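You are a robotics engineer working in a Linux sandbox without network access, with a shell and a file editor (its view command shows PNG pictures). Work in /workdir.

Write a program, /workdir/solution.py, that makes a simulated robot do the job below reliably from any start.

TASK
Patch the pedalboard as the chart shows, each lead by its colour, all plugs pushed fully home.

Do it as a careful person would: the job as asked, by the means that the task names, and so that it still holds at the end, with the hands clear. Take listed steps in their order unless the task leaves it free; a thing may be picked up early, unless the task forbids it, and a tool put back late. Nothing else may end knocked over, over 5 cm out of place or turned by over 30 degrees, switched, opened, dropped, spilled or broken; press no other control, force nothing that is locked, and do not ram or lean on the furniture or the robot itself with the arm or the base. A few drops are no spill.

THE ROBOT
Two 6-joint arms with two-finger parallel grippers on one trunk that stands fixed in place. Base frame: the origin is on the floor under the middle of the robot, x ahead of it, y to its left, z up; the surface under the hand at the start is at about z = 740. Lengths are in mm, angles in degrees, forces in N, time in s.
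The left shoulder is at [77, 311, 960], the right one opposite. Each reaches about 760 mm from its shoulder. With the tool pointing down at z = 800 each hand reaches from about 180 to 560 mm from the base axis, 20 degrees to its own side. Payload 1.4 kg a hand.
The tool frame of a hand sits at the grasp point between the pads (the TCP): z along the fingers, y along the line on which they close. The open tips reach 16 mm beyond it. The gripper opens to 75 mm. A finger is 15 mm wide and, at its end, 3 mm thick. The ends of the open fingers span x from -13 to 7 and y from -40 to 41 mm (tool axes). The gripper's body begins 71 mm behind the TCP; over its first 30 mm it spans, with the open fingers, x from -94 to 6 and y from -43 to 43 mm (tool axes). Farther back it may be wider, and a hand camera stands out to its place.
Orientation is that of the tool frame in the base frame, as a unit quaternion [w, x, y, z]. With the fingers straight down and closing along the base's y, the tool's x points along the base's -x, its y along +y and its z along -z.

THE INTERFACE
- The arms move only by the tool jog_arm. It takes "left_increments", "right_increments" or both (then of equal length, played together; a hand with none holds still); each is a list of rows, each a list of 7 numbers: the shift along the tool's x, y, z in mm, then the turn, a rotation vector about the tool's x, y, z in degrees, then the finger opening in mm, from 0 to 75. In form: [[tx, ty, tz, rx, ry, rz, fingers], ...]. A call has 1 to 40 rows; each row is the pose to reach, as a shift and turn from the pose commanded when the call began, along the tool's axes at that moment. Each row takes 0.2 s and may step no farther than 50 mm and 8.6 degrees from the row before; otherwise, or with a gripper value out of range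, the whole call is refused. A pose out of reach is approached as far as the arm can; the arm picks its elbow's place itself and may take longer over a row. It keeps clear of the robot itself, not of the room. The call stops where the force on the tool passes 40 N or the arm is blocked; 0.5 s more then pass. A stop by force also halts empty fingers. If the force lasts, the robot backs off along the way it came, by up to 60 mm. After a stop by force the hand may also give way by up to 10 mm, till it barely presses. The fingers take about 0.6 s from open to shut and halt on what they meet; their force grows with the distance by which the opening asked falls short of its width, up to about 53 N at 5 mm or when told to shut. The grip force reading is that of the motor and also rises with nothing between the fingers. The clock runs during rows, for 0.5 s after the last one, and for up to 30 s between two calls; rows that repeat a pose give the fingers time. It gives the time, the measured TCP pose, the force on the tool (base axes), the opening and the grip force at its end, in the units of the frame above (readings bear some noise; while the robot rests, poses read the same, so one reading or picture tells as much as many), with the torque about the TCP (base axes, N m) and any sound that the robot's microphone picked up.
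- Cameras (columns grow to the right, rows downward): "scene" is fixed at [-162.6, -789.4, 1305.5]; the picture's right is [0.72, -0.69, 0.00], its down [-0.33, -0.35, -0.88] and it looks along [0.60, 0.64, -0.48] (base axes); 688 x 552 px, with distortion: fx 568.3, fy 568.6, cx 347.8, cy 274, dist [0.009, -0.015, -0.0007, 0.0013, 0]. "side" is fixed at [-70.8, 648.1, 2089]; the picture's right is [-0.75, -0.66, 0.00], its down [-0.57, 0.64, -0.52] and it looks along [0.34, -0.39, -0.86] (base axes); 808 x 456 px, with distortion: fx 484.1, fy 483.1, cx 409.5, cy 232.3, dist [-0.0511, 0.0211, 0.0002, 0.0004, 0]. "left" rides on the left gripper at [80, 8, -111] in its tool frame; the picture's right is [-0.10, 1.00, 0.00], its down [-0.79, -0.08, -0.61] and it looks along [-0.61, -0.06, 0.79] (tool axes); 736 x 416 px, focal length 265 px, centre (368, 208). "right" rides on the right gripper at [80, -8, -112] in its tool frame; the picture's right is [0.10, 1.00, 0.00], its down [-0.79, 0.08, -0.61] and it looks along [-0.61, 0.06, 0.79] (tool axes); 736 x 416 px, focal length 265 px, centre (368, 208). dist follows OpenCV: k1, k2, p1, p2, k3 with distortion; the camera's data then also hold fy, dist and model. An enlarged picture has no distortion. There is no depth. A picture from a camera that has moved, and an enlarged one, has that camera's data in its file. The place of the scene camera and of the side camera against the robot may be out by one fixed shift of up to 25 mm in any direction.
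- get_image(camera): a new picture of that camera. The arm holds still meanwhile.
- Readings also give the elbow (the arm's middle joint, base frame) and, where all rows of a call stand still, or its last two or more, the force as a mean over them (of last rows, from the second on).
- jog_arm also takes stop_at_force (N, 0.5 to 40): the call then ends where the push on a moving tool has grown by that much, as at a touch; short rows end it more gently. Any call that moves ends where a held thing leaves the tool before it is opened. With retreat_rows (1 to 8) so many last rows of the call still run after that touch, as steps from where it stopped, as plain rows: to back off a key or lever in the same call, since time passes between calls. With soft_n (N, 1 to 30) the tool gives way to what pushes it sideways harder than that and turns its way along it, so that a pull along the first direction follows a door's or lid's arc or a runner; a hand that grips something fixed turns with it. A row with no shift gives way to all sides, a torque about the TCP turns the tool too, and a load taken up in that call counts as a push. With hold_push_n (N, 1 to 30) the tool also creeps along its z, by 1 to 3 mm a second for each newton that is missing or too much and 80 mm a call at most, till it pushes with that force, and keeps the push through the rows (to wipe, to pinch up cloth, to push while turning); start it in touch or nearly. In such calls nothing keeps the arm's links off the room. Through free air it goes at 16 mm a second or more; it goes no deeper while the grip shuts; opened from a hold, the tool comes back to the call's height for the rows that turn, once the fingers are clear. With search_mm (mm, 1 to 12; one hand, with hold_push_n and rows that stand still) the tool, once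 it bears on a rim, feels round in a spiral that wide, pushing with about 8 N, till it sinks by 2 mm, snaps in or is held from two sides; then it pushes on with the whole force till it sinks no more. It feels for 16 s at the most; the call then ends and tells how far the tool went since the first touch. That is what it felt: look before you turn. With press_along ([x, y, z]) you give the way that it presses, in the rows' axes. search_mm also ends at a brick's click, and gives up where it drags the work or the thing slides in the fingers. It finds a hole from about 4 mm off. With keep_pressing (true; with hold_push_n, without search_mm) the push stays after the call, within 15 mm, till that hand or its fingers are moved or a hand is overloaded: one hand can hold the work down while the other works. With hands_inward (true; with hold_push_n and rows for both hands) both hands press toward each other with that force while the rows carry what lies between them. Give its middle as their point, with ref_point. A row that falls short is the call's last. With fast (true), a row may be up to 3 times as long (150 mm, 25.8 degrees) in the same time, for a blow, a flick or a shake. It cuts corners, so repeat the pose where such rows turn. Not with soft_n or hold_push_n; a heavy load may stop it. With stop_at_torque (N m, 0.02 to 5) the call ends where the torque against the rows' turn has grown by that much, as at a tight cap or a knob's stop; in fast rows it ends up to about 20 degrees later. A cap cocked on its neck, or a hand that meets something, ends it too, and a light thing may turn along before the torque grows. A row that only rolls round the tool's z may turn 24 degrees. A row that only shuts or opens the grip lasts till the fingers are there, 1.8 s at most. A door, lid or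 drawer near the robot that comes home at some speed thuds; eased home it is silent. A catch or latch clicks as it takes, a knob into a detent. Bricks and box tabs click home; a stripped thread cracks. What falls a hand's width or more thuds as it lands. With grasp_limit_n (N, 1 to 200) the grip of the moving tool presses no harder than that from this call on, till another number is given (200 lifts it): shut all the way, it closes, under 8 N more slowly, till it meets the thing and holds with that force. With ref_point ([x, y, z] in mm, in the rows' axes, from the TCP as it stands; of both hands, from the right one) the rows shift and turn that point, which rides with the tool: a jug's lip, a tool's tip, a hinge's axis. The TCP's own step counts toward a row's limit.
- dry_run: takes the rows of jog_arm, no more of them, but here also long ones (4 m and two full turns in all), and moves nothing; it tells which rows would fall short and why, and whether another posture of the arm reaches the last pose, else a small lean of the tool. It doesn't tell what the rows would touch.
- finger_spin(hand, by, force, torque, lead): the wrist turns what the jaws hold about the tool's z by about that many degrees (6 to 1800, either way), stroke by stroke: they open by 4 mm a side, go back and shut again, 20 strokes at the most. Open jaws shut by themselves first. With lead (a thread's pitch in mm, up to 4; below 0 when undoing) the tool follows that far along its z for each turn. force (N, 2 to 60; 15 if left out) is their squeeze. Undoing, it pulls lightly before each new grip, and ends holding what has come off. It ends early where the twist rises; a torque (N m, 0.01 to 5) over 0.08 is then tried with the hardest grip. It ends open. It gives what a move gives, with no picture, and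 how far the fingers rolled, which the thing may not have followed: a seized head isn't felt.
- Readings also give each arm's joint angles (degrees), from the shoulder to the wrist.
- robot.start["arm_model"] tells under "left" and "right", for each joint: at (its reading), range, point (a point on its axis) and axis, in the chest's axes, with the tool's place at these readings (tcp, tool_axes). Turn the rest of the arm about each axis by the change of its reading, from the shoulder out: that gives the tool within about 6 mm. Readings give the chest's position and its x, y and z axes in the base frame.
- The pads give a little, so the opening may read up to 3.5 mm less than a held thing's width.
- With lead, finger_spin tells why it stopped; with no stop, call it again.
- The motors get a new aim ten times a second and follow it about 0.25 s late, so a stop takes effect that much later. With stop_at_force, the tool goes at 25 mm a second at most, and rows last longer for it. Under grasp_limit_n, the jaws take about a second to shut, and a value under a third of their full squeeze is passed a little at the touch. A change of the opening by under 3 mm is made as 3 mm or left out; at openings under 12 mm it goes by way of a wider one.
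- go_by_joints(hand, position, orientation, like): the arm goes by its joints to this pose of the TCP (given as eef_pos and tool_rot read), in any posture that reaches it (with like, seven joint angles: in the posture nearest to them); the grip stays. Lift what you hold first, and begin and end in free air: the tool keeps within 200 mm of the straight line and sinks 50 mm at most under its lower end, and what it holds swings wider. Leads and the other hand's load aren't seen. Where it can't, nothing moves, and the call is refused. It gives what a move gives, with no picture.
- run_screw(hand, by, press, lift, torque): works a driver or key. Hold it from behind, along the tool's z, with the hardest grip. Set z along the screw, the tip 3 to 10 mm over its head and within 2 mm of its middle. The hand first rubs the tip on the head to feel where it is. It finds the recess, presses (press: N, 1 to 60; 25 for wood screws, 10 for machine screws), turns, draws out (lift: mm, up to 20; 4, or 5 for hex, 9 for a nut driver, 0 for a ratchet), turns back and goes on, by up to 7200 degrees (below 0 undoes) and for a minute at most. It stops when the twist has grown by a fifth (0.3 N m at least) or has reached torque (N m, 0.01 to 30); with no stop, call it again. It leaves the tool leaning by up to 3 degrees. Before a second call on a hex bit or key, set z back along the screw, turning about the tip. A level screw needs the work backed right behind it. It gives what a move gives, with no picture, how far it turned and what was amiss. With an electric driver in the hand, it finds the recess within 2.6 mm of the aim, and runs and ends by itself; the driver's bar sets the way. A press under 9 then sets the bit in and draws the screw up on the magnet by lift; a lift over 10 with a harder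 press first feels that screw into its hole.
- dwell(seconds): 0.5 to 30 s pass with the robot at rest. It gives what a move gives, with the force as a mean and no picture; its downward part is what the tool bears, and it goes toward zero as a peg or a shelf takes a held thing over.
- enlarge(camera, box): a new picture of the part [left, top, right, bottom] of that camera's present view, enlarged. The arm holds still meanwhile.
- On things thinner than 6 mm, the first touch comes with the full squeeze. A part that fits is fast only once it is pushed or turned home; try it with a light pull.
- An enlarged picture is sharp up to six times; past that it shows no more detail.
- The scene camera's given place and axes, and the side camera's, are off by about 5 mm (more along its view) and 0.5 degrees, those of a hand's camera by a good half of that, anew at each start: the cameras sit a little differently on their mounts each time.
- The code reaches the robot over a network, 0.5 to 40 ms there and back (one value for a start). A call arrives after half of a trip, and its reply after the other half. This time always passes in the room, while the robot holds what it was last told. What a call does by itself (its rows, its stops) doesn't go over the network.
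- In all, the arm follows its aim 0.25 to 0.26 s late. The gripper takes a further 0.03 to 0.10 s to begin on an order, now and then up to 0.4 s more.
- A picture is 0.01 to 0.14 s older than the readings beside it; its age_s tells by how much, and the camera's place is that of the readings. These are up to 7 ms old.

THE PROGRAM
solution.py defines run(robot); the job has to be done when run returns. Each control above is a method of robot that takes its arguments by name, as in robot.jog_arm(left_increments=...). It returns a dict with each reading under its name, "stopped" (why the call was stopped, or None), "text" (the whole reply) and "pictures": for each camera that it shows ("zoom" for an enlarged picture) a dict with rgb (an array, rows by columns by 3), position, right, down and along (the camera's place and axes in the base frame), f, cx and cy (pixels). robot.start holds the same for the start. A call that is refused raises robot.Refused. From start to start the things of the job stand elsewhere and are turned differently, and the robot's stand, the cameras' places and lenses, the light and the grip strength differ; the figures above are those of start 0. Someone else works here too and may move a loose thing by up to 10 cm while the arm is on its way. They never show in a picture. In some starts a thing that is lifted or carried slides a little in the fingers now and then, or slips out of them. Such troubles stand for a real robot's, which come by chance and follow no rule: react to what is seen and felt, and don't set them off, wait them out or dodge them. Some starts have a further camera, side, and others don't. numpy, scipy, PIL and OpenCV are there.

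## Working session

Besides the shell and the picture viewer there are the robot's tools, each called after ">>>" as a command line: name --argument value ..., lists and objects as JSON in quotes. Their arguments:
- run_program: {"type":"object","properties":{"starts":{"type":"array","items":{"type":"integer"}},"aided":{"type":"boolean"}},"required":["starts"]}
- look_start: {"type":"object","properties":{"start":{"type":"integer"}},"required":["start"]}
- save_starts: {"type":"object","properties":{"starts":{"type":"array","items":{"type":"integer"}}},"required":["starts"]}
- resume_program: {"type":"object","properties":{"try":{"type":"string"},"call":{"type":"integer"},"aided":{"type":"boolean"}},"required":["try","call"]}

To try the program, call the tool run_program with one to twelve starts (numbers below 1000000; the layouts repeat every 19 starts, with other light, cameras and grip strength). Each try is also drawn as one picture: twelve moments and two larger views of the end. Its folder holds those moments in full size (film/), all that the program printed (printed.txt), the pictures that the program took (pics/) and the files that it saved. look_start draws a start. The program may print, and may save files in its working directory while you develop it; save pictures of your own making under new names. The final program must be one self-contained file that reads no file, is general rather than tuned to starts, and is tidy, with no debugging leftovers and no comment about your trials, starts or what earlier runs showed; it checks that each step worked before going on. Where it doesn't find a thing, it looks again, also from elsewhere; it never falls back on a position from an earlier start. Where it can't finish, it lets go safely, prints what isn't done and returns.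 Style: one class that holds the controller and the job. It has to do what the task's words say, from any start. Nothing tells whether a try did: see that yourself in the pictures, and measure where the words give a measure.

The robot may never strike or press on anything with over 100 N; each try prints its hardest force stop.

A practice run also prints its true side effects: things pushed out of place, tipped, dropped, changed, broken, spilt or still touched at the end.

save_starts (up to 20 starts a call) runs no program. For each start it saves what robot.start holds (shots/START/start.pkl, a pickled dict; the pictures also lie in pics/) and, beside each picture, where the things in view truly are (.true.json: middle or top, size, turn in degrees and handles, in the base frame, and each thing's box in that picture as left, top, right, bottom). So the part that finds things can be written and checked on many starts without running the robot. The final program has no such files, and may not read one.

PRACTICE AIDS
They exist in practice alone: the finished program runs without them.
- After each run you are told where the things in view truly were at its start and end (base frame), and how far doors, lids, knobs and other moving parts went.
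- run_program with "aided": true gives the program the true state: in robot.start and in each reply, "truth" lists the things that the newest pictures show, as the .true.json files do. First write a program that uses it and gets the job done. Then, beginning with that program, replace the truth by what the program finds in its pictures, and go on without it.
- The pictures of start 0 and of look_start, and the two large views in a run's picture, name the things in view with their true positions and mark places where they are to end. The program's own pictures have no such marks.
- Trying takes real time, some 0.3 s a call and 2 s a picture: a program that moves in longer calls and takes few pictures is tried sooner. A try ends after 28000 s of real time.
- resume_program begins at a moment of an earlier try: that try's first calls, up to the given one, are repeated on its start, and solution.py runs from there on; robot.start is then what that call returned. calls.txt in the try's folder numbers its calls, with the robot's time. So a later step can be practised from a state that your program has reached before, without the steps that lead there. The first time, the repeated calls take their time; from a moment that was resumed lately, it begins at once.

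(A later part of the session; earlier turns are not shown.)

```bash
cd /workdir && cp solution.py keep/v5.py && cat src/d_const.py && sed -n 1,420p src/f_job.py
```

```text
# ---------------------------------------------------------------- the robot and the room

DRIFT = 0.35  # degrees by which a joint's offset wanders with the posture
STIFFNESS = np.radians([80, 80, 80, 11, 10, 10])  # N m per degree
STRETCH_LAG = np.array([0, 0.010, 0.017, 0, 0, 0])  # degrees more that a joint lags for each mm of reach past 400
FLEX = 0.4  # mm per N by which the tool bends back unseen by the readings
MOST_LEAD = 205  # mm by which an order may lead the tool before the robot takes the arm as blocked
# Ever firmer pushes: N, and the degrees by which the wrist's softest joint leads on top of that.
SHOVES = [(18, 3), (19, 4), (20, 5), (21, 6), (22, 7), (23, 8), (23, 9), (23, 10), (24, 10)]
SHAKE = np.array([[1, 1, -1, 1, 1, 1], [-1, 1, 1, -1, 1, -1], [-1, -1, 1, -1, -1, -1], [1, -1, -1, 1, -1, 1]])
FINGERTIPS = np.array([3.0, 0, 16])
FINGER = np.array([[7, 0, 16], [7, 3, 16], [-2, 0, 16], [-2, 3, 16], [7, 0, -60], [7, 22, -60], [7, 8, -12],
                   [-74, 0, -60], [-74, 36, -60], [7, 25, -45.0]])
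FINGER_EDGES = [((6.5, 14.06, -28), (6.5, 7.3, -12), 1, 6), ((6.5, 7.3, -12), (6.5, 2.5, 15), 1, 12),
                ((-28.36, 0, -14), (-5.8, 0, 16), -1, 12)]
PALM = np.array([[x, y, z] for x in (8, -43, -94) for y in range(-66, 67, 22) for z in (-61, -110.0)])
# Points on one finger's surface, from the pad's plane outward.
FINGER_SKIN = np.array([(x, side * thick, z) for z, thick in ((16, 3), (10, 4), (2, 6), (-12, 8), (-28, 16), (-45, 25), (-60, 36))
                        for x in np.linspace(7, -2 - 0.95 * (16 - z), 7) for side in (0, 1)])
# What stands on the board, in its frame: least x and y, greatest x and y, top.
BLOCKS = [(-54, -189, 54, 189, 75), (-44, -185, 45, 185, 92), (-56, -215, 56, 215, 29), (-100, -240, 70, 240, 9)]
FAR = 630  # the chart leans back from somewhere behind this x
# The part of the table on which leads are mapped.
CELL, CORNER = 2.5, np.array([160.0, -760.0])
GROUND = np.stack(np.broadcast_arrays(*np.ix_(np.arange(160, 780, CELL), np.arange(-760, 760, CELL)), TABLE + 4), -1)


def rows_for(arm, orders):
    """The rows of one call that take the tool from the arm's present order through these."""
    place, axes = forward(arm, arm.order)
    poses = (forward(arm, order) for order in orders)
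    return [[float(v) for v in np.r_[(there - place) @ axes, turn_of(axes.T @ there_axes), arm.opening]] for there, there_axes in poses]


def row_count(arm, start, stop, pace):
    (a, a_axes), (b, b_axes) = forward(arm, start), forward(arm, stop)
    return int(max(np.linalg.norm(b - a) / pace, np.linalg.norm(turn_of(a_axes.T @ b_axes)) / min(7.5, pace / 2))) + 1


def yield_of(arm, q, point, force):
    """The angles by which the joints give way when a point of the tool presses with a force."""
    _, axes, jac = forward(arm, q, True)
    return (np.degrees(jac[:3]).T @ force + jac[3:].T @ np.cross(axes @ point, force)) / 1000 / STIFFNESS


def off_stand(eye):
    """How far a hand's camera is outside the space that it must leave round the robot's stand."""
    return max(eye[0] - 191, eye[2] - 866, abs(eye[1]) - 478)


def finger_outline(opening):
    """Points on the fingers' edges as the hand's camera sees them: place, tangent and outward direction."""
    rows = []
    for side, (start, stop, outward, count) in product((-1, 1), FINGER_EDGES):
        start, stop = (np.array([start, stop]) + [0, opening / 2, 0]) * [1, side, 1]
        rows += [np.r_[start + s * (stop - start), unit(stop - start), 0, side * outward, 0] for s in np.linspace(0.12, 0.88, count)]
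    return np.hsplit(np.array(rows), 3)


def view_of(picture):
    axes = Rotation.from_matrix(np.array([picture[name] for name in ("right", "down", "along")]).T).as_matrix()
    return Record(rgb=picture["rgb"].astype(np.float32), place=np.array(picture["position"], float), axes=axes,
                  f=picture["f"], centre=np.array([picture["cx"], picture["cy"]]) - 0.5)


    def route(self, arm, place, axes):
        """Joint readings that go up, over and down to a pose, or None; the way bends toward easy reach where it has to."""
        here, here_axes = self.pose(arm)
        place = np.asarray(place, float)
        if self.joints_for(arm, place, axes, -1.0) is None:
            return None
        height = TABLE + 135 if np.linalg.norm(place[:2] - here[:2]) > 25 else 0
        for bend in (0, 15, 40, 80):
            over = [self.within_reach(arm, np.r_[spot[:2], max(spot[2], height)], bend) for spot in (here, place)]
            poses = [(over[0], here_axes), (over[1], axes), (place, axes)]
            if bend:
                middle = self.within_reach(arm, (over[0] + over[1]) / 2, 2 * bend)
                poses.insert(1, (middle, tool_axes(self.bearing(arm, middle), 20)))
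            path = self.through(arm, poses)
            if path is not None:
                return path
        return self.arc(arm, place, axes)

    def arc(self, arm, place, axes):
        """Joint readings that raise the arm at its shoulder, swing it over a pose and lower it; or None."""
        ends = [arm.q, self.joints_for(arm, place, axes, -1.0)]
        raised = [next((q - [0, lift, 0, 0, 0, 0] for lift in range(0, 40, 2)
                        if forward(arm, q - [0, lift, 0, 0, 0, 0])[0][2] > TABLE + 190), q) for q in ends]
        path = list(np.linspace(*raised, 12)) + [ends[1]]
        return path if self.rehearse((arm, self.orders_for(arm, path))) else None

    def travel(self, arm, place, axes):
        path = self.route(arm, place, axes)
        if path is None:
            self.trace("no way", start=self.pose(arm)[0], stop=place)
        return path is not None and self.follow(arm, path, 35)

    def can_get_to(self, arm, place, axes):
        """Lets an arm take its turn, and tells whether it has a way to a pose."""
        return self.route(self.take_turn(arm.hand), place, axes) is not None

    @staticmethod
    def within_reach(arm, place, step):
        """A place moved by up to step toward the distance from the shoulder at which the arm is freest."""
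        out = (place - arm.points[0]) * [1, 1, 0]
        return place + unit(out) * np.clip(330 - np.linalg.norm(out), -step, step)

    def eased(self, arm, place, axes):
        """A pose, with the fingers leaned as much farther as the arm needs to get there."""
        poses = [(place, axes @ turn([0, -lean, 0])) for lean in (0, 12, 24, 36)]
        return next((pose for pose in poses if self.joints_for(arm, *pose, 2) is not None), poses[0])

    def take_turn(self, hand):
        """Parks the other arm at its side, and returns this one."""
        for other in self.arms.values():
            if other.hand != hand and not other.parked:
                self.park(other)
        return self.arms[hand]

    def park(self, arm):
        pose = np.array([290, SIDE[arm.hand] * 490, 970]), tool_axes(SIDE[arm.hand] * 20, 12)
        arm.parked = any(self.travel(arm, *pose) for _ in range(2)) or self.go_by_joints(arm, inverse(arm, *pose))

    # ------------------------------------------------------------ room to work

    def on_board(self, points):
        origin, axes = self.board_frame()
        return (points - origin) @ axes

    def from_board(self, points):
        origin, axes = self.board_frame()
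        return origin + np.asarray(points, float) @ axes.T

    def inward(self):
        """The way into the jacks."""
        return toward(self.state[-1])

    def headroom(self, points, margin):
        """How far the lowest of these points is above the board, the plugs in it and the chart."""
        local = self.on_board(points)[:, None]
        blocks = np.array(BLOCKS + [(-100, JACKS[jack, 1] - 7, -54, JACKS[jack, 1] + 7, 55) for jack in self.plugged])
        over = ((local[..., :2] > blocks[:, :2] - margin) & (local[..., :2] < blocks[:, 2:4] + margin)).all(2)
        return min(np.where(over, local[..., 2] - blocks[:, 4], 99).min(), (2 * (FAR - points[:, 0]) + local[:, 0, 2]).min())

    def hand_fits(self, arm, place, axes, opening, spare=0.0):
        """Whether the hand can come down to a pose without meeting the board or the table, with some mm to spare."""
        fingers = np.vstack([(FINGER_SKIN + [0, opening / 2, 0]) * [1, side, 1] for side in (-1, 1)])
        camera = place + axes @ arm.eye - 22 * UP
        return (self.headroom(place + fingers @ axes.T, 1) > -5 and self.headroom(place + PALM @ axes.T, 10 + spare) > 10 + spare
                and self.headroom(camera[None], 28 + spare) > 6 + spare and camera[2] > TABLE + 12)

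    def clutter(self, points, colours):
        """The share of these points on the table that have one of these leads lying there."""
        cells = np.clip((points[..., :2] - CORNER) / CELL + 0.5, 0, np.array(GROUND.shape[:2]) - 1).astype(int)
        return sum(self.lying[colour][cells[..., 0], cells[..., 1]].mean() for colour in colours)

    def crowding(self, points, colour):
        """How much these points on the table are in the way of the other leads, lying loose or looped between their jacks."""
        x, y, _ = self.on_board(points).T
        loops = [JACKS[list(jacks), 1] for jacks in self.chart.values() if all(jack in self.plugged for jack in jacks)]
        return (self.clutter(points, set(TINTS) - {colour})
                + 0.1 * sum(((x > -245) & (y > ends.min() - 25) & (y < ends.max() + 25)).mean() for ends in loops))

    def in_the_open(self, place, way):
        """Whether a plug lying there is clear of the board and of the robot's stand."""
        ground = self.footprint(place - RADIUS * UP, way, range(-30, 51, 8), (0, 8, 16))
        return place[0] > 240 and self.headroom(ground, 2) >= 0

    @staticmethod
    def footprint(place, way, along, aside):
        """A grid of points beside and along a lying plug."""
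        side = np.cross(UP, way)
        return np.array([place + s * way + sign * t * side for s in along for t in aside for sign in (-1, 1)])

    # ------------------------------------------------------------ finding things

    def find_board(self, arm):
        """Looks for the board from above, as if it had never been seen."""
        self.grip(arm, 75)
        return any(self.travel(arm, [x, SIDE[arm.hand] * y, 950], tool_axes(0, 15)) and self.spot_board(arm, self.look(arm))
                   for x, y in ((420, 100), (390, -20), (420, 230), (330, 100)))

    def calibrate(self, arm):
        """Learns the camera's place on its mount, and the arm's offsets from views of the board."""
        side, centred, sighted = SIDE[arm.hand], False, 0
        self.grip(arm, 75)
        for x, y, z, yaw, lean in ((-100, 60, 210, 0, 15), (-170, 210, 140, -5, 5), (-140, 210, 135, -40, 25),
                                   (-140, 60, 135, 20, 28), (-190, 280, 150, 40, 5), (-150, 120, 170, -20, 20)):
            if centred and sighted >= 4:
                break
            place = self.from_board([x, side * y, z])
            axes = tool_axes(side * yaw, lean)
            place = next((spot for spot in (self.within_reach(arm, place, step) for step in (0, 30, 60, 100, 140))
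                          if self.joints_for(arm, spot, axes, 3) is not None), None)
            if place is not None and self.travel(arm, place, axes):
                centred = centred or self.centre_camera(arm)
                sighted += self.sight_board(arm, self.look(arm)) is not None
        return sighted >= 2

    def chart_readings(self, arm):
        """Looks over the board at the chart from one place after another, and yields the wiring wherever it is made out."""
        self.grip(arm, 75)
        chart = self.from_board([310, 0, 160])
        for aside, z, lean in ((0, 1000, 60), (90, 1040, 55), (-60, 1060, 50)):
            place = np.array([430, SIDE[arm.hand] * np.clip(SIDE[arm.hand] * chart[1] + aside, 0, 300), z])
            if self.travel(arm, place, tool_axes(heading(chart - place), lean)):
                view = self.look_at(arm, chart, 380)
                closer = (self.look_at(arm, view.place + 400 * rays(view, row.middle), np.linalg.norm(row.span) * 400 / view.f)
                          for row in islice(pedal_rows(view), 3))
                yield from islice(filter(None, map(wiring, chain(closer, [view]))), 1)

    def read_chart(self):
        """Reads the chart until two readings agree; a single one will do if no other is to be had. Tells whether it was read."""
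        readings = []
        for reading in chain.from_iterable(self.chart_readings(self.take_turn(hand)) for hand in HANDS[::-1]):
            self.trace("chart", chart=reading)
            if reading in readings:
                readings = [reading]
                break
            readings.append(reading)
        self.chart = readings[0] if len(readings) == 1 else {}
        return bool(self.chart)

    def survey(self, spot):
        """Looks down on a spot of the table with the nearer hand, and maps the leads there."""
        arm = self.nearer_arm(spot)
        self.take_turn(arm.hand)
        self.grip(arm, 75)
        for step, lean in product((0, 25, 50, 90, 130, 180, 240), (0, 10)):
            place = self.within_reach(arm, np.r_[spot[:2], TABLE + 160], step)
            axes = tool_axes(0.6 * self.bearing(arm, place), lean)
            if self.joints_for(arm, place, axes, 3) is not None and self.travel(arm, place, axes):
                break
        view = self.look(arm)
        maps, at = colour_maps(view), project(view, GROUND)
        local = self.on_board(GROUND)
        seen = (inside(view, at) & (sample(self.own_fingers(arm, view), at) == 0)
                & (np.linalg.norm(GROUND - view.place, axis=-1) < 480) & ((local[..., 0] < -56) | (np.abs(local[..., 1]) > 230)))
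        for colour, lying in self.lying.items():
            lying[seen] = sample(maps[colour], at)[seen]
        return arm, view, maps

    def nearer_arm(self, spot):
        """The arm at work if it reaches a spot with ease, else the nearer one."""
        return min(self.arms.values(), key=lambda arm: max(np.linalg.norm((spot - arm.points[0])[:2]), 430) + 20 * arm.parked)

    def loose_plugs(self, view, maps, colour):
        """The plugs of a colour that a survey shows lying about."""
        seated = [project(view, self.from_board(plug_in_jack(jack, colour, self.plugged[jack]).place))
                  for jack in self.chart[colour] if jack in self.plugged]
        return [plug for plug in find_plugs(view, maps, colour) if plug.place[0] > 150
                and all(np.linalg.norm(project(view, plug.place) - pixel) > 14 for pixel in seated)]

    def seems_seated(self, plug):
        """Whether a plug stands like its lead's other one, which is in a jack."""
        return len(self.open_jacks(plug.colour)) < 2 and plug.place[2] > TABLE + 32 and plug.way @ self.inward() > 0.9

    def locate(self, colour, count):
        """Searches the table for the loose plugs of a colour, beginning where that lead was last seen."""
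        side = np.sign(JACKS[list(self.chart[colour]), 1].sum())
        stations = [self.from_board([x, y * side, 0]) for x, y in
                    ((-90, 450), (-190, 450), (30, 450), (-170, 230), (-170, 0), (-170, -230), (-130, -450), (30, -450))]
        spots = list(self.last_seen.get(colour, []))
        spots += sorted(stations, key=lambda spot: np.linalg.norm(spot - spots[0])) if spots else stations
        found, over, visited, spare = [], set(), [], 3
        while spots and len(found) < count and spare and len(visited) < 16:
            visited.append(spots.pop(0))
            arm, view, maps = self.survey(visited[-1])
            spare -= bool(found)
            cable = GROUND[cv2.erode(self.lying[colour], np.ones((2, 2), np.uint8)) > 0.6]
            unseen = np.linalg.norm(cable[:, None] - np.array(visited), axis=-1).min(1)
            if len(cable) > 8 and unseen.max() > 70 and len(visited) % 4:
                spots.insert(0, cable[unseen.argmax()])
            for plug in self.loose_plugs(view, maps, colour):
                if len(found) < count and all(np.linalg.norm(plug.place - other.place) > 22 or other.view is view for other in found):
                    seen = self.examine(arm, plug, 6)
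                    if seen is None:
                        if np.linalg.norm(plug.place - np.array(visited), axis=1).min() > 40:
                            spots.insert(0, plug.place)
                    elif all(np.linalg.norm(seen.place - other.place) > 12 for other in found) and not self.seems_seated(seen):
                        seen.view = view
                        found.append(seen)
            if found:
                ground = on_level(view, np.moveaxis(np.indices(view.rgb.shape[:2])[::-1], 0, -1), TABLE)
                near = np.linalg.norm(ground - found[0].place, axis=-1) < 200
                over |= {other for other in TINTS if other != colour and lies_under(maps[colour] * near, maps[other] * near)}
        if found:
            self.last_seen[colour] = [np.mean([plug.place for plug in found], 0)]
        self.trace("located", colour=colour, plugs=[(plug.place.round(), round(heading(plug.way))) for plug in found], over=over)
        return found, over

    def examine(self, arm, plug, doubt):
        """Looks closely at a loose plug that lies within doubt mm of where it was thought to be; or None.

        The result also tells whether another lead lies across its barrel (covered) or its pin (pinned).
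        """
        view = self.look_at(arm, plug.place, 60 + 2 * doubt)
        maps = colour_maps(view)
        slopes = np.clip(slope_of(plug.way) + np.array([-12, 0, 12]), -80, 80)
        found = [other for other in find_plugs(view, maps, plug.colour, plug.place[2], slopes)
                 if np.linalg.norm(other.place - plug.place) < doubt + 10]
        if not found:
            self.trace("examine", found=None)
            return None
        found = min(found, key=lambda other: np.linalg.norm(other.place - plug.place))
        others, sight = (other_leads(maps, plug.colour) > 0.6).astype(np.uint8), found.place - view.place
        hidden = self.own_fingers(arm, view, 0.5) | cv2.dilate(others, np.ones((5, 5), np.uint8))
        spread = [8, 8, 1.5 + 6e4 / (sight @ sight), 10, 10]
        best = best_fit((fit_plug(view, moved(found, np.r_[sight * rise / sight[2], 0, 0]), spread, hidden=hidden)
                         for rise in (0, 6, -6, 12, 19, 27, 36)), 0.75)
        axis = project(view, best.place + np.arange(REAR, TIP)[:, None] * best.way)
        crossed = sample(others, axis[None])[0] > 0
        best.covered, best.pinned = crossed[:24].sum() > 2, crossed.sum() > 2
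        self.trace("examine", place=best.place, yaw=heading(best.way), slope=slope_of(best.way), score=best.score,
                   share=best.share, view=view, plug=best, crossed=crossed.sum())
        return best if best.share > 0.4 else None

    # ------------------------------------------------------------ plugs in the hand

    @staticmethod
    def grasp_pose(plug, sense, lean):
        """The tool's pose that holds a barrel with the pin away from the camera (sense 1) or toward it (-1)."""
        axes = tool_axes(heading(sense * plug.way), lean + slope_of(sense * plug.way))
        hold = np.array([0.08 * lean - 0.5, 0, 9.4 + 0.07 * lean])
        return plug.place - (4.5 if sense > 0 else 0.0) * plug.way - axes @ hold, axes

    def can_grasp(self, arm, plug, sense, lean, margin=3.0):
        place, axes = self.grasp_pose(plug, sense, lean)
        return (all(self.joints_for(arm, place + rise * UP, axes, margin) is not None for rise in (0, 55))
                and self.hand_fits(arm, place, axes, 30, margin - 1))

    def grasp_cost(self, arm, plug, sense, lean):
        """Grows with the cables where the fingers will close, and with what went wrong with this grasp before."""
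        lanes = self.footprint(plug.place, plug.way, range(-14, 9, 2), range(9, 22, 2))
        return (60 * self.clutter(lanes, set(TINTS) - {plug.colour}) + 10 * plug.covered + 2 * self.tried_near(plug.colour, plug.place)
                + 4 * self.setbacks[plug.colour, arm.hand, sense, lean, round(heading(plug.way) / 30)])

    def tried_near(self, colour, place):
        """How often that lead has been reached for at this place."""
        return sum(np.linalg.norm(place - other) < 22 for other in self.reached_for[colour])

    def pick(self, arm, plug, sense, lean):
        """Takes a loose plug by its barrel and lifts it a little; tells whether it is in the hand."""
        self.setbacks[plug.colour, arm.hand, sense, lean, round(heading(plug.way) / 30)] += 1
        self.reached_for[plug.colour].append(plug.place)
        place, axes = self.grasp_pose(plug, sense, lean)
        self.grip(arm, 50)
        if not self.travel(arm, place + 55 * UP, axes):
            return False
        pinned = plug.pinned
        for height, doubt in ((24, 26), (3, 8)):
            plug = self.examine(arm, plug, doubt)
            if plug is None or not self.can_grasp(arm, plug, sense, lean, -1.0):
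                return False
            place, axes = self.grasp_pose(plug, sense, lean)
            arm.opening, pinned = 30.0, pinned or plug.pinned
            if not self.move(arm, place + (height + 1) * UP, axes, pace=10):
                return False
            self.settle(arm, place + height * UP, axes, 1.2, plug.way, tries=3)
        if self.straddles(arm, plug):
            self.reached_for[plug.colour].append(plug.place)
            self.release(arm, arm.opening)
            return False
        again = self.examine(arm, plug, 4)
        plug = again if again and again.share > 0.6 else plug
        self.settle(arm, *self.grasp_pose(plug, sense, lean), 0.9, plug.way, tries=2, learn=False)
        place, axes = self.pose(arm)
        self.grip(arm, 0)
        arm.held = Record(colour=plug.colour, place=(plug.place - place) @ axes * [1, 0, 1],
                          way=unit(plug.way @ axes * [1, 0, 1]), up=UP @ axes, sense=sense, origin=plug)
        self.trace("picked", w=self.width(arm), F=self.force(arm), place=arm.held.place, way=arm.held.way, sense=sense, lean=lean, pinned=pinned)
        if pinned and self.holds(arm) and self.hand_fits(arm, place + 8 * UP - 50 * plug.way, axes, 14):
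            self.carry(arm, [(place + 8 * UP - 50 * plug.way, axes)], 8)
        if self.holds(arm) and self.carry(arm, [(self.pose(arm)[0] + 30 * UP, axes)], 8):
            return True
        self.release(arm, 34)
        return False

    def straddles(self, arm, plug):
        """Whether another lead runs in between the open fingers and not out again in front of them, so that they would trap it."""
        view, half = self.in_tool(arm, self.look_at(arm, plug.place + 15 * UP, 110)), self.width(arm) / 2
        corners = [(6, -half - 6, -40), (6, -half - 1.5, 14), (6, half + 1.5, 14), (6, half + 6, -40)]
        rim = project(view, np.vstack([np.linspace(a, b, 40) for a, b in zip(corners, corners[1:])]))
        crossed = (sample(other_leads(colour_maps(view), plug.colour), rim[None])[0] > 0.6) & inside(view, rim)
        crossings = np.diff(np.r_[0, np.convolve(crossed, np.ones(3)) > 0]) > 0
        self.trace("straddle", crossed=crossed.sum(), crossings=crossings.sum(), view=view)
        return crossed.sum() > 2 and crossings.sum() % 2 == 1

    def holds(self, arm):
        return arm.held is not None and 11 < self.width(arm) < 15.5

    def check_hold(self, arm, view):
        """Measures in a view how a plug held by its rear sits in the fingers; tells whether it was made out."""
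        view = self.in_tool(arm, view)
        starts = sorted(product((0, 5, -5, 10, -10, 15), (0, 9, -9, 18, -18)), key=lambda start: abs(start[0]) + 0.7 * abs(start[1]))
        best = best_fit((fit_plug(view, moved(arm.held, np.r_[slide * arm.held.way, 0, tilt]), [2, 0.7, 2, 1, 8], sides=False)
                         for slide, tilt in starts), 0.72)
        self.trace("hold", place=best.place, pitch=slope_of(best.way), share=best.share, view=view, plug=best)
        if best.share > 0.5:
            arm.held = best
        return best.share > 0.5

    @staticmethod
    def pose_holding(held, place, way):
        """The tool's pose that gives a held plug this place and way."""
        ahead, mine = held.sense * way, held.sense * held.way
        aside, across = unit(np.cross(UP, ahead)), unit(np.array([0, 1, 0]) - mine * mine[1])
        axes = np.array([ahead, aside, np.cross(ahead, aside)]).T @ np.array([mine, across, np.cross(mine, across)])
        return place - axes @ held.place, axes

    def nearest_holding(self, arm, place, way):
        """Like pose_holding, but the plug turns less and tilts where the wrist cannot do it; or None."""
        axes = self.pose_holding(arm.held, place, way)[1]
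        twist = wrap(yaw_of(axes) - self.bearing(arm, place))
        for less, tilt in sorted(product(np.arange(0, 1, 0.12), (0, 10, 20, 30)), key=lambda pair: 100 * pair[0] + pair[1]):
            eased = turn(-less * twist * UP) @ axes @ turn([0, -tilt, 0])
            if self.joints_for(arm, place - eased @ arm.held.place, eased, 3) is not None:
                return place - eased @ arm.held.place, eased
        return None

    def held_plug(self, arm):
        place, axes = self.pose(arm)
        return Record(colour=arm.held.colour, place=place + axes @ arm.held.place, way=axes @ arm.held.way, up=UP)

    def carry(self, arm, poses, pace=15):
        """Moves the held plug through these poses of the tool; tells whether it got there."""
        return self.tow(arm, poses, pace) and self.holds(arm)

    def release(self, arm, opening):
        """Opens the fingers and lifts them off the plug."""
        self.grip(arm, opening)
        arm.held = None
        any(self.move(arm, self.within_reach(arm, self.pose(arm)[0] + 50 * UP, step), pace=10) for step in (0, 10, 25))

    def raise_plug(self, arm):
        """Lifts the held plug to a height at which it clears the board."""
        here = self.held_plug(arm)
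        pose = self.nearest_holding(arm, np.r_[here.place[:2], TABLE + 100], here.way)
        return pose is not None and self.carry(arm, [pose])

    def set_down(self, arm):
        """Puts the held plug where a hand can take it to its jack, or else wherever it can."""
        colour, origin = arm.held.colour, arm.held.origin
        self.last_seen[colour] = [self.held_plug(arm).place, origin.place]
        if self.holds(arm):
            self.raise_plug(arm)
            for place, way in islice(chain(self.staging_spots(arm), [(origin.place, origin.way)]), 6):
                poses = [self.pose_holding(arm.held, place + rise * UP, way) for rise in (70, 5)]
                if not self.holds(arm) or self.carry(arm, poses):
                    break
            self.last_seen[colour].insert(0, self.held_plug(arm).place)
        self.release(arm, 40)

    # ------------------------------------------------------------ laying leads ready

    def restage(self, plugs, jacks):
        """Moves a lead so that its plugs can be taken from behind; tells whether there was a way to try."""
        options = []
        for plug, arm, sense, lean in product(plugs, self.arms.values(), (-1, 1), (20, 30, 10, 40, 0, -12)):
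            if plug.free and self.can_grasp(arm, plug, sense, lean):
                others = [other.place for other in plugs if other is not plug]
                curl = np.sign(np.cross(plug.way, others[0] - plug.place)[2]) if others else SIDE[arm.hand]
                cost = (self.grasp_cost(arm, plug, sense, lean) + abs(lean - 22) / 15 + 1.5 * (curl != SIDE[arm.hand])
                        + np.linalg.norm((plug.place - arm.points[0])[:2]) / 150)
                options.append((cost, arm, plug, sense, lean, curl))
        for arm, plug, sense, lean, curl in cheapest(options):
            if self.can_get_to(arm, *self.grasp_pose(plug, sense, lean)):
                self.setbacks[plug.colour] += 1
                if self.pick(arm, plug, sense, lean) and not (len(jacks) == 2 and self.lay_lead(arm, curl)):
                    self.set_down(arm)
                return True
        return False

    def lay_lead(self, arm, curl):
        """Lifts the whole lead and lays it across in front of the board, where its own bend turns both pins to the board.

        Curl is 1 if the cable bends round to the left of the held plug, and -1 if to the right. Tells whether it was laid.
        """
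        colour, side, options = arm.held.colour, SIDE[arm.hand], []
        for x, y, slant in product(range(240, 441, 25), range(0, 571, 30), (-30, -15, 0, 15)):
            touch = np.array([x, self.state[-3] + side * y, TABLE + RADIUS])
            way = toward(curl * (slant - 90))
            end = touch + 340 * way
            ends = np.vstack([self.footprint(end, way, range(-20, 51, 10), (0, 12, 24)),
```

>>> run_program --starts '[230,231,232,233,234,235,236,237,238,239]'

```text
start 230: the program ran to its end; ended at 1613 s after 1907 calls; force stops 0; side effects: none; picture: runs/069_start230/film.png
truly, at the start (base frame, mm): red pedal lead middle [378.0, 569.0, 743.0]; red patch plug middle [275.0, 529.0, 747.0], turned -58.0 degrees; red patch plug middle [297.0, 493.0, 747.0], turned -58.0 degrees; yellow pedal lead middle [454.0, -501.0, 743.0]; yellow patch plug middle [364.0, -434.0, 747.0], turned -116.0 degrees; yellow patch plug middle [347.0, -472.0, 747.0], turned -116.0 degrees; green pedal lead middle [520.0, -572.0, 745.0]; green patch plug middle [411.0, -554.0, 747.0], turned -91.0 degrees; green patch plug middle [410.0, -592.0, 747.0], turned -89.0 degrees; blue pedal lead middle [587.0, 494.0, 743.0]; blue patch plug middle [479.0, 468.0, 747.0], turned -66.0 degrees; blue patch plug middle [497.0, 430.0, 747.0], turned -66.0 degrees; pedalboard middle [447.0, -43.0, 789.0], turned -105.0 degrees; patching work board middle [432.0, -39.0, 751.0], turned -105.0 degrees
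truly, at the end (base frame, mm): red pedal lead middle [326.0, 113.0, 765.0]; red patch plug middle [414.0, 39.0, 787.0], turned 74.0 degrees; red patch plug middle [440.0, 135.0, 787.0], turned 75.0 degrees; yellow pedal lead middle [286.0, -50.0, 764.0]; yellow patch plug middle [360.0, -154.0, 787.0], turned 74.0 degrees; yellow patch plug middle [403.0, 0.0, 787.0], turned 75.0 degrees; green pedal lead middle [271.0, -96.0, 766.0]; green patch plug middle [350.0, -193.0, 787.0], turned 74.0 degrees; green patch plug middle [387.0, -58.0, 787.0], turned 75.0 degrees; blue pedal lead middle [315.0, 22.0, 763.0]; blue patch plug middle [377.0, -96.0, 787.0], turned 74.0 degrees; blue patch plug middle [429.0, 96.0, 787.0], turned 75.0 degrees
All four leads are patched and their plugs are home.

start 231: the program ran to its end; ended at 1731 s after 2023 calls; force stops 0; side effects: none; picture: runs/069_start231/film.png
truly, at the start (base frame, mm): red pedal lead middle [526.0, 519.0, 744.0]; red patch plug middle [422.0, 558.0, 747.0], turned -100.0 degrees; red patch plug middle [415.0, 517.0, 748.0], turned -100.0 degrees; yellow pedal lead middle [600.0, -340.0, 743.0]; yellow patch plug middle [490.0, -355.0, 747.0], turned -71.0 degrees; yellow patch plug middle [503.0, -395.0, 747.0], turned -71.0 degrees; green pedal lead middle [387.0, -512.0, 743.0]; green patch plug middle [286.0, -468.0, 747.0], turned -102.0 degrees; green patch plug middle [276.0, -509.0, 747.0], turned -103.0 degrees; blue pedal lead middle [406.0, 495.0, 743.0]; blue patch plug middle [299.0, 465.0, 747.0], turned -64.0 degrees; blue patch plug middle [318.0, 428.0, 747.0], turned -64.0 degrees; pedalboard middle [478.0, -53.0, 789.0], turned -86.0 degrees;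 patching work board middle [463.0, -54.0, 751.0], turned -86.0 degrees
truly, at the end (base frame, mm): red pedal lead middle [314.0, 54.0, 765.0]; red patch plug middle [422.0, 13.0, 787.0], turned 93.0 degrees; red patch plug middle [415.0, 113.0, 787.0], turned 94.0 degrees; yellow pedal lead middle [330.0, -112.0, 764.0]; yellow patch plug middle [434.0, -186.0, 787.0], turned 93.0 degrees; yellow patch plug middle [424.0, -27.0, 787.0], turned 94.0 degrees; green pedal lead middle [330.0, -161.0, 766.0]; green patch plug middle [437.0, -226.0, 787.0], turned 93.0 degrees; green patch plug middle [428.0, -87.0, 787.0], turned 94.0 degrees; blue pedal lead middle [334.0, -36.0, 764.0]; blue patch plug middle [430.0, -126.0, 787.0], turned 93.0 degrees; blue patch plug middle [418.0, 73.0, 787.0], turned 93.0 degrees
truly, parts that move: teal box back wall turns from 90 (shut) to 0 (open) degrees: -0 at the start, -0 to -0 on the way, -0 at the end; teal box inner wall turns from 90 (shut) to 0 (open) degrees: 0 at the start, 0 to 0 on the way, 0 at the end; teal box front wall turns from 90 (shut) to 0 (open) degrees: -0 at the start, -0 to -0 on the way, -0 at the end; teal box right front ear turns from 90 (shut) to 0 (open) degrees: -0 at the start, -0 to -0 on the way, -0 at the end; teal box right side turns from 90 (shut) to 0 (open) degrees: 0 at the start, 0 to 0 on the way, 0 at the end
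All four leads are patched and their plugs are home.

start 232: the program ran to its end; ended at 1791 s after 2150 calls; force stops 0; side effects: none; picture: runs/069_start232/film.png
truly, at the start (base frame, mm): red pedal lead middle [510.0, 527.0, 743.0]; red patch plug middle [400.0, 544.0, 747.0], turned -88.0 degrees; red patch plug middle [402.0, 502.0, 747.0], turned -88.0 degrees; yellow pedal lead middle [537.0, -414.0, 743.0]; yellow patch plug middle [428.0, -434.0, 747.0], turned -69.0 degrees; yellow patch plug middle [443.0, -473.0, 747.0], turned -69.0 degrees; green pedal lead middle [617.0, -590.0, 743.0]; green patch plug middle [519.0, -536.0, 747.0], turned -108.0 degrees; green patch plug middle [507.0, -576.0, 747.0], turned -108.0 degrees; blue pedal lead middle [631.0, 428.0, 743.0]; blue patch plug middle [526.0, 463.0, 747.0], turned -98.0 degrees; blue patch plug middle [520.0, 422.0, 747.0], turned -98.0 degrees; pedalboard middle [530.0, -45.0, 789.0], turned -105.0 degrees; patching work board middle [516.0, -41.0, 751.0], turned -105.0 degrees
truly, at the end (base frame, mm): red pedal lead middle [420.0, 97.0, 771.0]; red patch plug middle [498.0, 36.0, 787.0], turned 75.0 degrees; red patch plug middle [524.0, 132.0, 787.0], turned 76.0 degrees; yellow pedal lead middle [371.0, -55.0, 764.0]; yellow patch plug middle [446.0, -157.0, 787.0], turned 75.0 degrees; yellow patch plug middle [488.0, -3.0, 787.0], turned 75.0 degrees; green pedal lead middle [356.0, -97.0, 770.0]; green patch plug middle [436.0, -196.0, 787.0], turned 75.0 degrees; green patch plug middle [472.0, -61.0, 787.0], turned 75.0 degrees; blue pedal lead middle [399.0, 19.0, 767.0]; blue patch plug middle [514.0, 94.0, 787.0], turned -104.0 degrees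; blue patch plug middle [462.0, -99.0, 787.0], turned -105.0 degrees
All four leads are patched and their plugs are home.

start 233: the program ran to its end; ended at 1531 s after 1786 calls; force stops 0; side effects: none; picture: runs/069_start233/film.png
truly, at the start (base frame, mm): red pedal lead middle [394.0, 434.0, 743.0]; red patch plug middle [310.0, 507.0, 747.0], turned -120.0 degrees; red patch plug middle [289.0, 470.0, 747.0], turned -120.0 degrees; yellow pedal lead middle [601.0, -411.0, 743.0]; yellow patch plug middle [497.0, -371.0, 747.0], turned -100.0 degrees; yellow patch plug middle [490.0, -412.0, 747.0], turned -100.0 degrees; green pedal lead middle [436.0, -496.0, 743.0]; green patch plug middle [330.0, -462.0, 747.0], turned -97.0 degrees; green patch plug middle [325.0, -504.0, 747.0], turned -97.0 degrees; blue pedal lead middle [640.0, 505.0, 743.0]; blue patch plug middle [533.0, 473.0, 747.0], turned -63.0 degrees; blue patch plug middle [552.0, 436.0, 747.0], turned -63.0 degrees; pedalboard middle [434.0, -29.0, 789.0], turned -98.0 degrees; patching work board middle [419.0, -27.0, 751.0], turned -98.0 degrees
truly, at the end (base frame, mm): red pedal lead middle [296.0, 110.0, 765.0]; red patch plug middle [392.0, 48.0, 787.0], turned 82.0 degrees; red patch plug middle [406.0, 146.0, 787.0], turned 82.0 degrees; yellow pedal lead middle [274.0, -56.0, 776.0]; yellow patch plug middle [363.0, -150.0, 787.0], turned 82.0 degrees; yellow patch plug middle [386.0, 8.0, 787.0], turned 82.0 degrees; green pedal lead middle [265.0, -101.0, 774.0]; green patch plug middle [358.0, -190.0, 787.0], turned 81.0 degrees; green patch plug middle [378.0, -51.0, 787.0], turned 82.0 degrees; blue pedal lead middle [302.0, 20.0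, 770.0]; blue patch plug middle [401.0, 107.0, 787.0], turned 83.0 degrees; blue patch plug middle [372.0, -91.0, 787.0], turned 82.0 degrees
All four leads are patched and their plugs are home.

start 234: the program ran to its end; ended at 1721 s after 1958 calls; force stops 0; side effects: none; picture: runs/069_start234/film.png
truly, at the start (base frame, mm): red pedal lead middle [538.0, 536.0, 744.0]; red patch plug middle [429.0, 556.0, 747.0], turned -89.0 degrees; red patch plug middle [428.0, 513.0, 747.0], turned -89.0 degrees; yellow pedal lead middle [543.0, -519.0, 743.0]; yellow patch plug middle [452.0, -453.0, 747.0], turned -116.0 degrees; yellow patch plug middle [435.0, -491.0, 747.0], turned -115.0 degrees; green pedal lead middle [577.0, -556.0, 745.0]; green patch plug middle [469.0, -537.0, 747.0], turned -91.0 degrees; green patch plug middle [467.0, -580.0, 747.0], turned -87.0 degrees; blue pedal lead middle [409.0, 492.0, 743.0]; blue patch plug middle [303.0, 458.0, 747.0], turned -62.0 degrees; blue patch plug middle [323.0, 421.0, 747.0], turned -62.0 degrees; pedalboard middle [479.0, 48.0, 789.0], turned -102.0 degrees; patching work board middle [464.0, 51.0, 751.0], turned -102.0 degrees
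truly, at the end (base frame, mm): red pedal lead middle [353.0, 194.0, 765.0]; red patch plug middle [446.0, 127.0, 787.0], turned 79.0 degrees; red patch plug middle [465.0, 225.0, 787.0], turned 79.0 degrees; yellow pedal lead middle [325.0, 30.0, 765.0]; yellow patch plug middle [408.0, -69.0, 787.0], turned 79.0 degrees; yellow patch plug middle [438.0, 88.0, 787.0], turned 80.0 degrees; green pedal lead middle [312.0, -19.0, 770.0]; green patch plug middle [401.0, -108.0, 787.0], turned 79.0 degrees; green patch plug middle [427.0, 29.0, 787.0], turned 80.0 degrees; blue pedal lead middle [347.0, 105.0, 766.0]; blue patch plug middle [419.0, -10.0, 787.0], turned 78.0 degrees; blue patch plug middle [457.0, 186.0, 787.0], turned 80.0 degrees
All four leads are patched and their plugs are home.

start 235: the program ran to its end; ended at 2193 s after 2702 calls; force stops 0; side effects: none; picture: runs/069_start235/film.png
truly, at the start (base frame, mm): red pedal lead middle [643.0, 625.0, 743.0]; red patch plug middle [538.0, 661.0, 747.0], turned -99.0 degrees; red patch plug middle [532.0, 620.0, 747.0], turned -99.0 degrees; yellow pedal lead middle [679.0, -311.0, 743.0]; yellow patch plug middle [574.0, -275.0, 747.0], turned -98.0 degrees; yellow patch plug middle [568.0, -317.0, 747.0], turned -98.0 degrees; green pedal lead middle [553.0, -369.0, 743.0]; green patch plug middle [442.0, -366.0, 747.0], turned -81.0 degrees; green patch plug middle [449.0, -408.0, 747.0], turned -81.0 degrees; blue pedal lead middle [557.0, 576.0, 743.0]; blue patch plug middle [446.0, 592.0, 747.0], turned -81.0 degrees; blue patch plug middle [452.0, 550.0, 747.0], turned -81.0 degrees; pedalboard middle [513.0, 130.0, 789.0], turned -102.0 degrees; patching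 work board middle [499.0, 133.0, 751.0], turned -102.0 degrees
truly, at the end (base frame, mm): red pedal lead middle [386.0, 280.0, 768.0]; red patch plug middle [498.0, 308.0, 787.0], turned -102.0 degrees; red patch plug middle [477.0, 210.0, 787.0], turned -102.0 degrees; yellow pedal lead middle [355.0, 114.0, 765.0]; yellow patch plug middle [435.0, 15.0, 787.0], turned 78.0 degrees; yellow patch plug middle [469.0, 171.0, 787.0], turned 78.0 degrees; green pedal lead middle [342.0, 65.0, 795.0]; green patch plug middle [427.0, -25.0, 787.0], turned -102.0 degrees; green patch plug middle [456.0, 112.0, 787.0], turned -103.0 degrees; blue pedal lead middle [380.0, 193.0, 764.0]; blue patch plug middle [448.0, 73.0, 787.0], turned 77.0 degrees; blue patch plug middle [490.0, 268.0, 787.0], turned 79.0 degrees
All four leads are patched and their plugs are home.

start 236: the program ran to its end; ended at 1925 s after 2159 calls; force stops 0; side effects: none; picture: runs/069_start236/film.png
truly, at the start (base frame, mm): red pedal lead middle [591.0, 554.0, 743.0]; red patch plug middle [493.0, 607.0, 747.0], turned -107.0 degrees; red patch plug middle [480.0, 567.0, 747.0], turned -107.0 degrees; yellow pedal lead middle [612.0, -329.0, 743.0]; yellow patch plug middle [508.0, -289.0, 747.0], turned -100.0 degrees; yellow patch plug middle [500.0, -330.0, 747.0], turned -100.0 degrees; green pedal lead middle [491.0, -431.0, 743.0]; green patch plug middle [380.0, -442.0, 747.0], turned -73.0 degrees; green patch plug middle [393.0, -482.0, 747.0], turned -73.0 degrees; blue pedal lead middle [452.0, 461.0, 743.0]; blue patch plug middle [355.0, 514.0, 747.0], turned -108.0 degrees; blue patch plug middle [342.0, 475.0, 747.0], turned -108.0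 degrees
truly, at the end (base frame, mm): red pedal lead middle [295.0, 110.0, 767.0]; red patch plug middle [400.0, 65.0, 787.0], turned 90.0 degrees; red patch plug middle [399.0, 165.0, 787.0], turned 91.0 degrees; yellow pedal lead middle [302.0, -57.0, 765.0]; yellow patch plug middle [402.0, -135.0, 787.0], turned 90.0 degrees; yellow patch plug middle [401.0, 25.0, 787.0], turned 91.0 degrees; green pedal lead middle [299.0, -103.0, 769.0]; green patch plug middle [403.0, -175.0, 787.0], turned 90.0 degrees; green patch plug middle [401.0, -35.0, 787.0], turned 91.0 degrees; blue pedal lead middle [309.0, 22.0, 769.0]; blue patch plug middle [400.0, 125.0, 787.0], turned -89.0 degrees; blue patch plug middle [402.0, -75.0, 787.0], turned -90.0 degrees
truly, parts that move: teal box back wall turns from 90 (shut) to 0 (open) degrees: -0 at the start, -0 to -0 on the way, -0 at the end; teal box inner wall turns from 90 (shut) to 0 (open) degrees: 0 at the start, 0 to 0 on the way, 0 at the end; teal box wall top turns from 90 (shut) to 0 (open) degrees: -0 at the start, -0 to -0 on the way, -0 at the end; teal box front wall turns from 90 (shut) to 0 (open) degrees: -0 at the start, -0 to -0 on the way, -0 at the end; teal box right front ear turns from 90 (shut) to 0 (open) degrees: -0 at the start, -0 to -0 on the way, -0 at the end; teal box right side turns from 90 (shut) to 0 (open) degrees: 0 at the start, 0 to 0 on the way, 0 at the end
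All four leads are patched and their plugs are home.

start 237: the program ran to its end; ended at 1800 s after 2064 calls; force stops 0; side effects: none; picture: runs/069_start237/film.png
truly, at the start (base frame, mm): red pedal lead middle [407.0, 406.0, 743.0]; red patch plug middle [297.0, 392.0, 747.0], turned -72.0 degrees; red patch plug middle [310.0, 352.0, 747.0], turned -72.0 degrees; yellow pedal lead middle [421.0, -446.0, 743.0]; yellow patch plug middle [319.0, -491.0, 747.0], turned -55.0 degrees; yellow patch plug middle [343.0, -525.0, 747.0], turned -55.0 degrees; green pedal lead middle [541.0, -568.0, 743.0]; green patch plug middle [430.0, -578.0, 747.0], turned -74.0 degrees; green patch plug middle [442.0, -618.0, 747.0], turned -74.0 degrees; blue pedal lead middle [599.0, 395.0, 743.0]; blue patch plug middle [488.0, 390.0, 747.0], turned -77.0 degrees; blue patch plug middle [498.0, 349.0, 747.0], turned -77.0 degrees; pedalboard middle [462.0, -53.0, 789.0], turned -81.0 degrees; patching work board middle [447.0, -55.0, 751.0], turned -81.0 degrees
truly, at the end (base frame, mm): red pedal lead middle [290.0, 37.0, 767.0]; red patch plug middle [401.0, 8.0, 787.0], turned 99.0 degrees; red patch plug middle [385.0, 107.0, 787.0], turned 100.0 degrees; yellow pedal lead middle [321.0, -124.0, 764.0]; yellow patch plug middle [432.0, -189.0, 787.0], turned 99.0 degrees; yellow patch plug middle [407.0, -31.0, 787.0], turned 100.0 degrees; green pedal lead middle [326.0, -172.0, 766.0]; green patch plug middle [438.0, -229.0, 787.0], turned 99.0 degrees; green patch plug middle [417.0, -91.0, 787.0], turned 100.0 degrees; blue pedal lead middle [317.0, -48.0, 768.0]; blue patch plug middle [392.0, 67.0, 787.0], turned -80.0 degrees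; blue patch plug middle [423.0, -130.0, 787.0], turned -82.0 degrees
truly, parts that move: teal box front wall turns from 90 (shut) to 0 (open) degrees: -0 at the start, -0 to -0 on the way, -0 at the end; teal box inner wall turns from 90 (shut) to 0 (open) degrees: 0 at the start, 0 to 0 on the way, 0 at the end; teal box right front ear turns from 90 (shut) to 0 (open) degrees: -0 at the start, -0 to -0 on the way, -0 at the end; teal box right side turns from 90 (shut) to 0 (open) degrees: 0 at the start, 0 to 0 on the way, 0 at the end; teal box right back ear turns from 90 (shut) to 0 (open) degrees: 0 at the start, 0 to 0 on the way, 0 at the end
All four leads are patched and their plugs are home.

start 238: the program ran to its end; ended at 2201 s after 2609 calls; force stops 0; side effects: none; picture: runs/069_start238/film.png
truly, at the start (base frame, mm): red pedal lead middle [390.0, 301.0, 743.0]; red patch plug middle [290.0, 350.0, 747.0], turned -105.0 degrees; red patch plug middle [279.0, 309.0, 747.0], turned -105.0 degrees; yellow pedal lead middle [400.0, -595.0, 752.0]; yellow patch plug middle [309.0, -532.0, 747.0], turned -115.0 degrees; yellow patch plug middle [292.0, -570.0, 747.0], turned -115.0 degrees; green pedal lead middle [487.0, -566.0, 743.0]; green patch plug middle [378.0, -589.0, 747.0], turned -68.0 degrees; green patch plug middle [394.0, -627.0, 747.0], turned -68.0 degrees; blue pedal lead middle [597.0, 310.0, 743.0]; blue patch plug middle [505.0, 373.0, 747.0], turned -113.0 degrees; blue patch plug middle [488.0, 334.0, 747.0], turned -113.0 degrees; pedalboard middle [451.0, -112.0, 789.0], turned -86.0 degrees; patching work board middle [436.0, -113.0, 751.0], turned -86.0 degrees
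truly, at the end (base frame, mm): red pedal lead middle [288.0, -7.0, 765.0]; red patch plug middle [395.0, -46.0, 787.0], turned 94.0 degrees; red patch plug middle [388.0, 54.0, 787.0], turned 95.0 degrees; yellow pedal lead middle [302.0, -172.0, 770.0]; yellow patch plug middle [408.0, -245.0, 787.0], turned 94.0 degrees; yellow patch plug middle [397.0, -86.0, 787.0], turned 95.0 degrees; green pedal lead middle [303.0, -220.0, 769.0]; green patch plug middle [411.0, -285.0, 787.0], turned 94.0 degrees; green patch plug middle [402.0, -146.0, 787.0], turned 94.0 degrees; blue pedal lead middle [311.0, -102.0, 771.0]; blue patch plug middle [391.0, 14.0, 787.0], turned -82.0 degrees; blue patch plug middle [404.0, -185.0, 787.0], turned 93.0 degrees; pedalboard middle [458.0, -112.0, 789.0], turned -86.0 degrees; patching work board middle [443.0, -113.0, 751.0], turned -86.0 degrees
truly, parts that move: teal box left front ear turns from 90 (shut) to 0 (open) degrees: -0 at the start, -0 to -0 on the way, -0 at the end; teal box inner wall turns from 90 (shut) to 0 (open) degrees: 0 at the start, 0 to 0 on the way, 0 at the end; teal box wall top turns from 90 (shut) to 0 (open) degrees: -0 at the start, -0 to -0 on the way, -0 at the end; teal box front wall turns from 90 (shut) to 0 (open) degrees: -0 at the start, -0 to -0 on the way, -0 at the end; teal box right side turns from 90 (shut) to 0 (open) degrees: 0 at the start, 0 to 0 on the way, 0 at the end
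All four leads are patched and their plugs are home.

start 239: the program ran to its end; ended at 1930 s after 2239 calls; force stops 0; side effects: none; picture: runs/069_start239/film.png
truly, at the start (base frame, mm): red pedal lead middle [385.0, 565.0, 743.0]; red patch plug middle [281.0, 527.0, 747.0], turned -59.0 degrees; red patch plug middle [303.0, 491.0, 747.0], turned -59.0 degrees; yellow pedal lead middle [601.0, -432.0, 743.0]; yellow patch plug middle [490.0, -429.0, 747.0], turned -80.0 degrees; yellow patch plug middle [497.0, -471.0, 747.0], turned -81.0 degrees; green pedal lead middle [374.0, -577.0, 743.0]; green patch plug middle [292.0, -501.0, 747.0], turned -122.0 degrees; green patch plug middle [270.0, -537.0, 747.0], turned -122.0 degrees; blue pedal lead middle [607.0, 448.0, 743.0]; blue patch plug middle [496.0, 444.0, 747.0], turned -77.0 degrees; blue patch plug middle [506.0, 403.0, 747.0], turned -78.0 degrees
truly, at the end (base frame, mm): red pedal lead middle [300.0, 138.0, 765.0]; red patch plug middle [396.0, 75.0, 787.0], turned 81.0 degrees; red patch plug middle [411.0, 173.0, 787.0], turned 82.0 degrees; yellow pedal lead middle [279.0, -28.0, 765.0]; yellow patch plug middle [365.0, -123.0, 787.0], turned 81.0 degrees; yellow patch plug middle [389.0, 35.0, 787.0], turned 82.0 degrees; green pedal lead middle [269.0, -76.0, 766.0]; green patch plug middle [359.0, -163.0, 787.0], turned 81.0 degrees; green patch plug middle [380.0, -25.0, 787.0], turned 82.0 degrees; blue pedal lead middle [298.0, 48.0, 765.0]; blue patch plug middle [374.0, -64.0, 787.0], turned 81.0 degrees; blue patch plug middle [403.0, 134.0, 787.0], turned 81.0 degrees
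All four leads are patched and their plugs are home.
```

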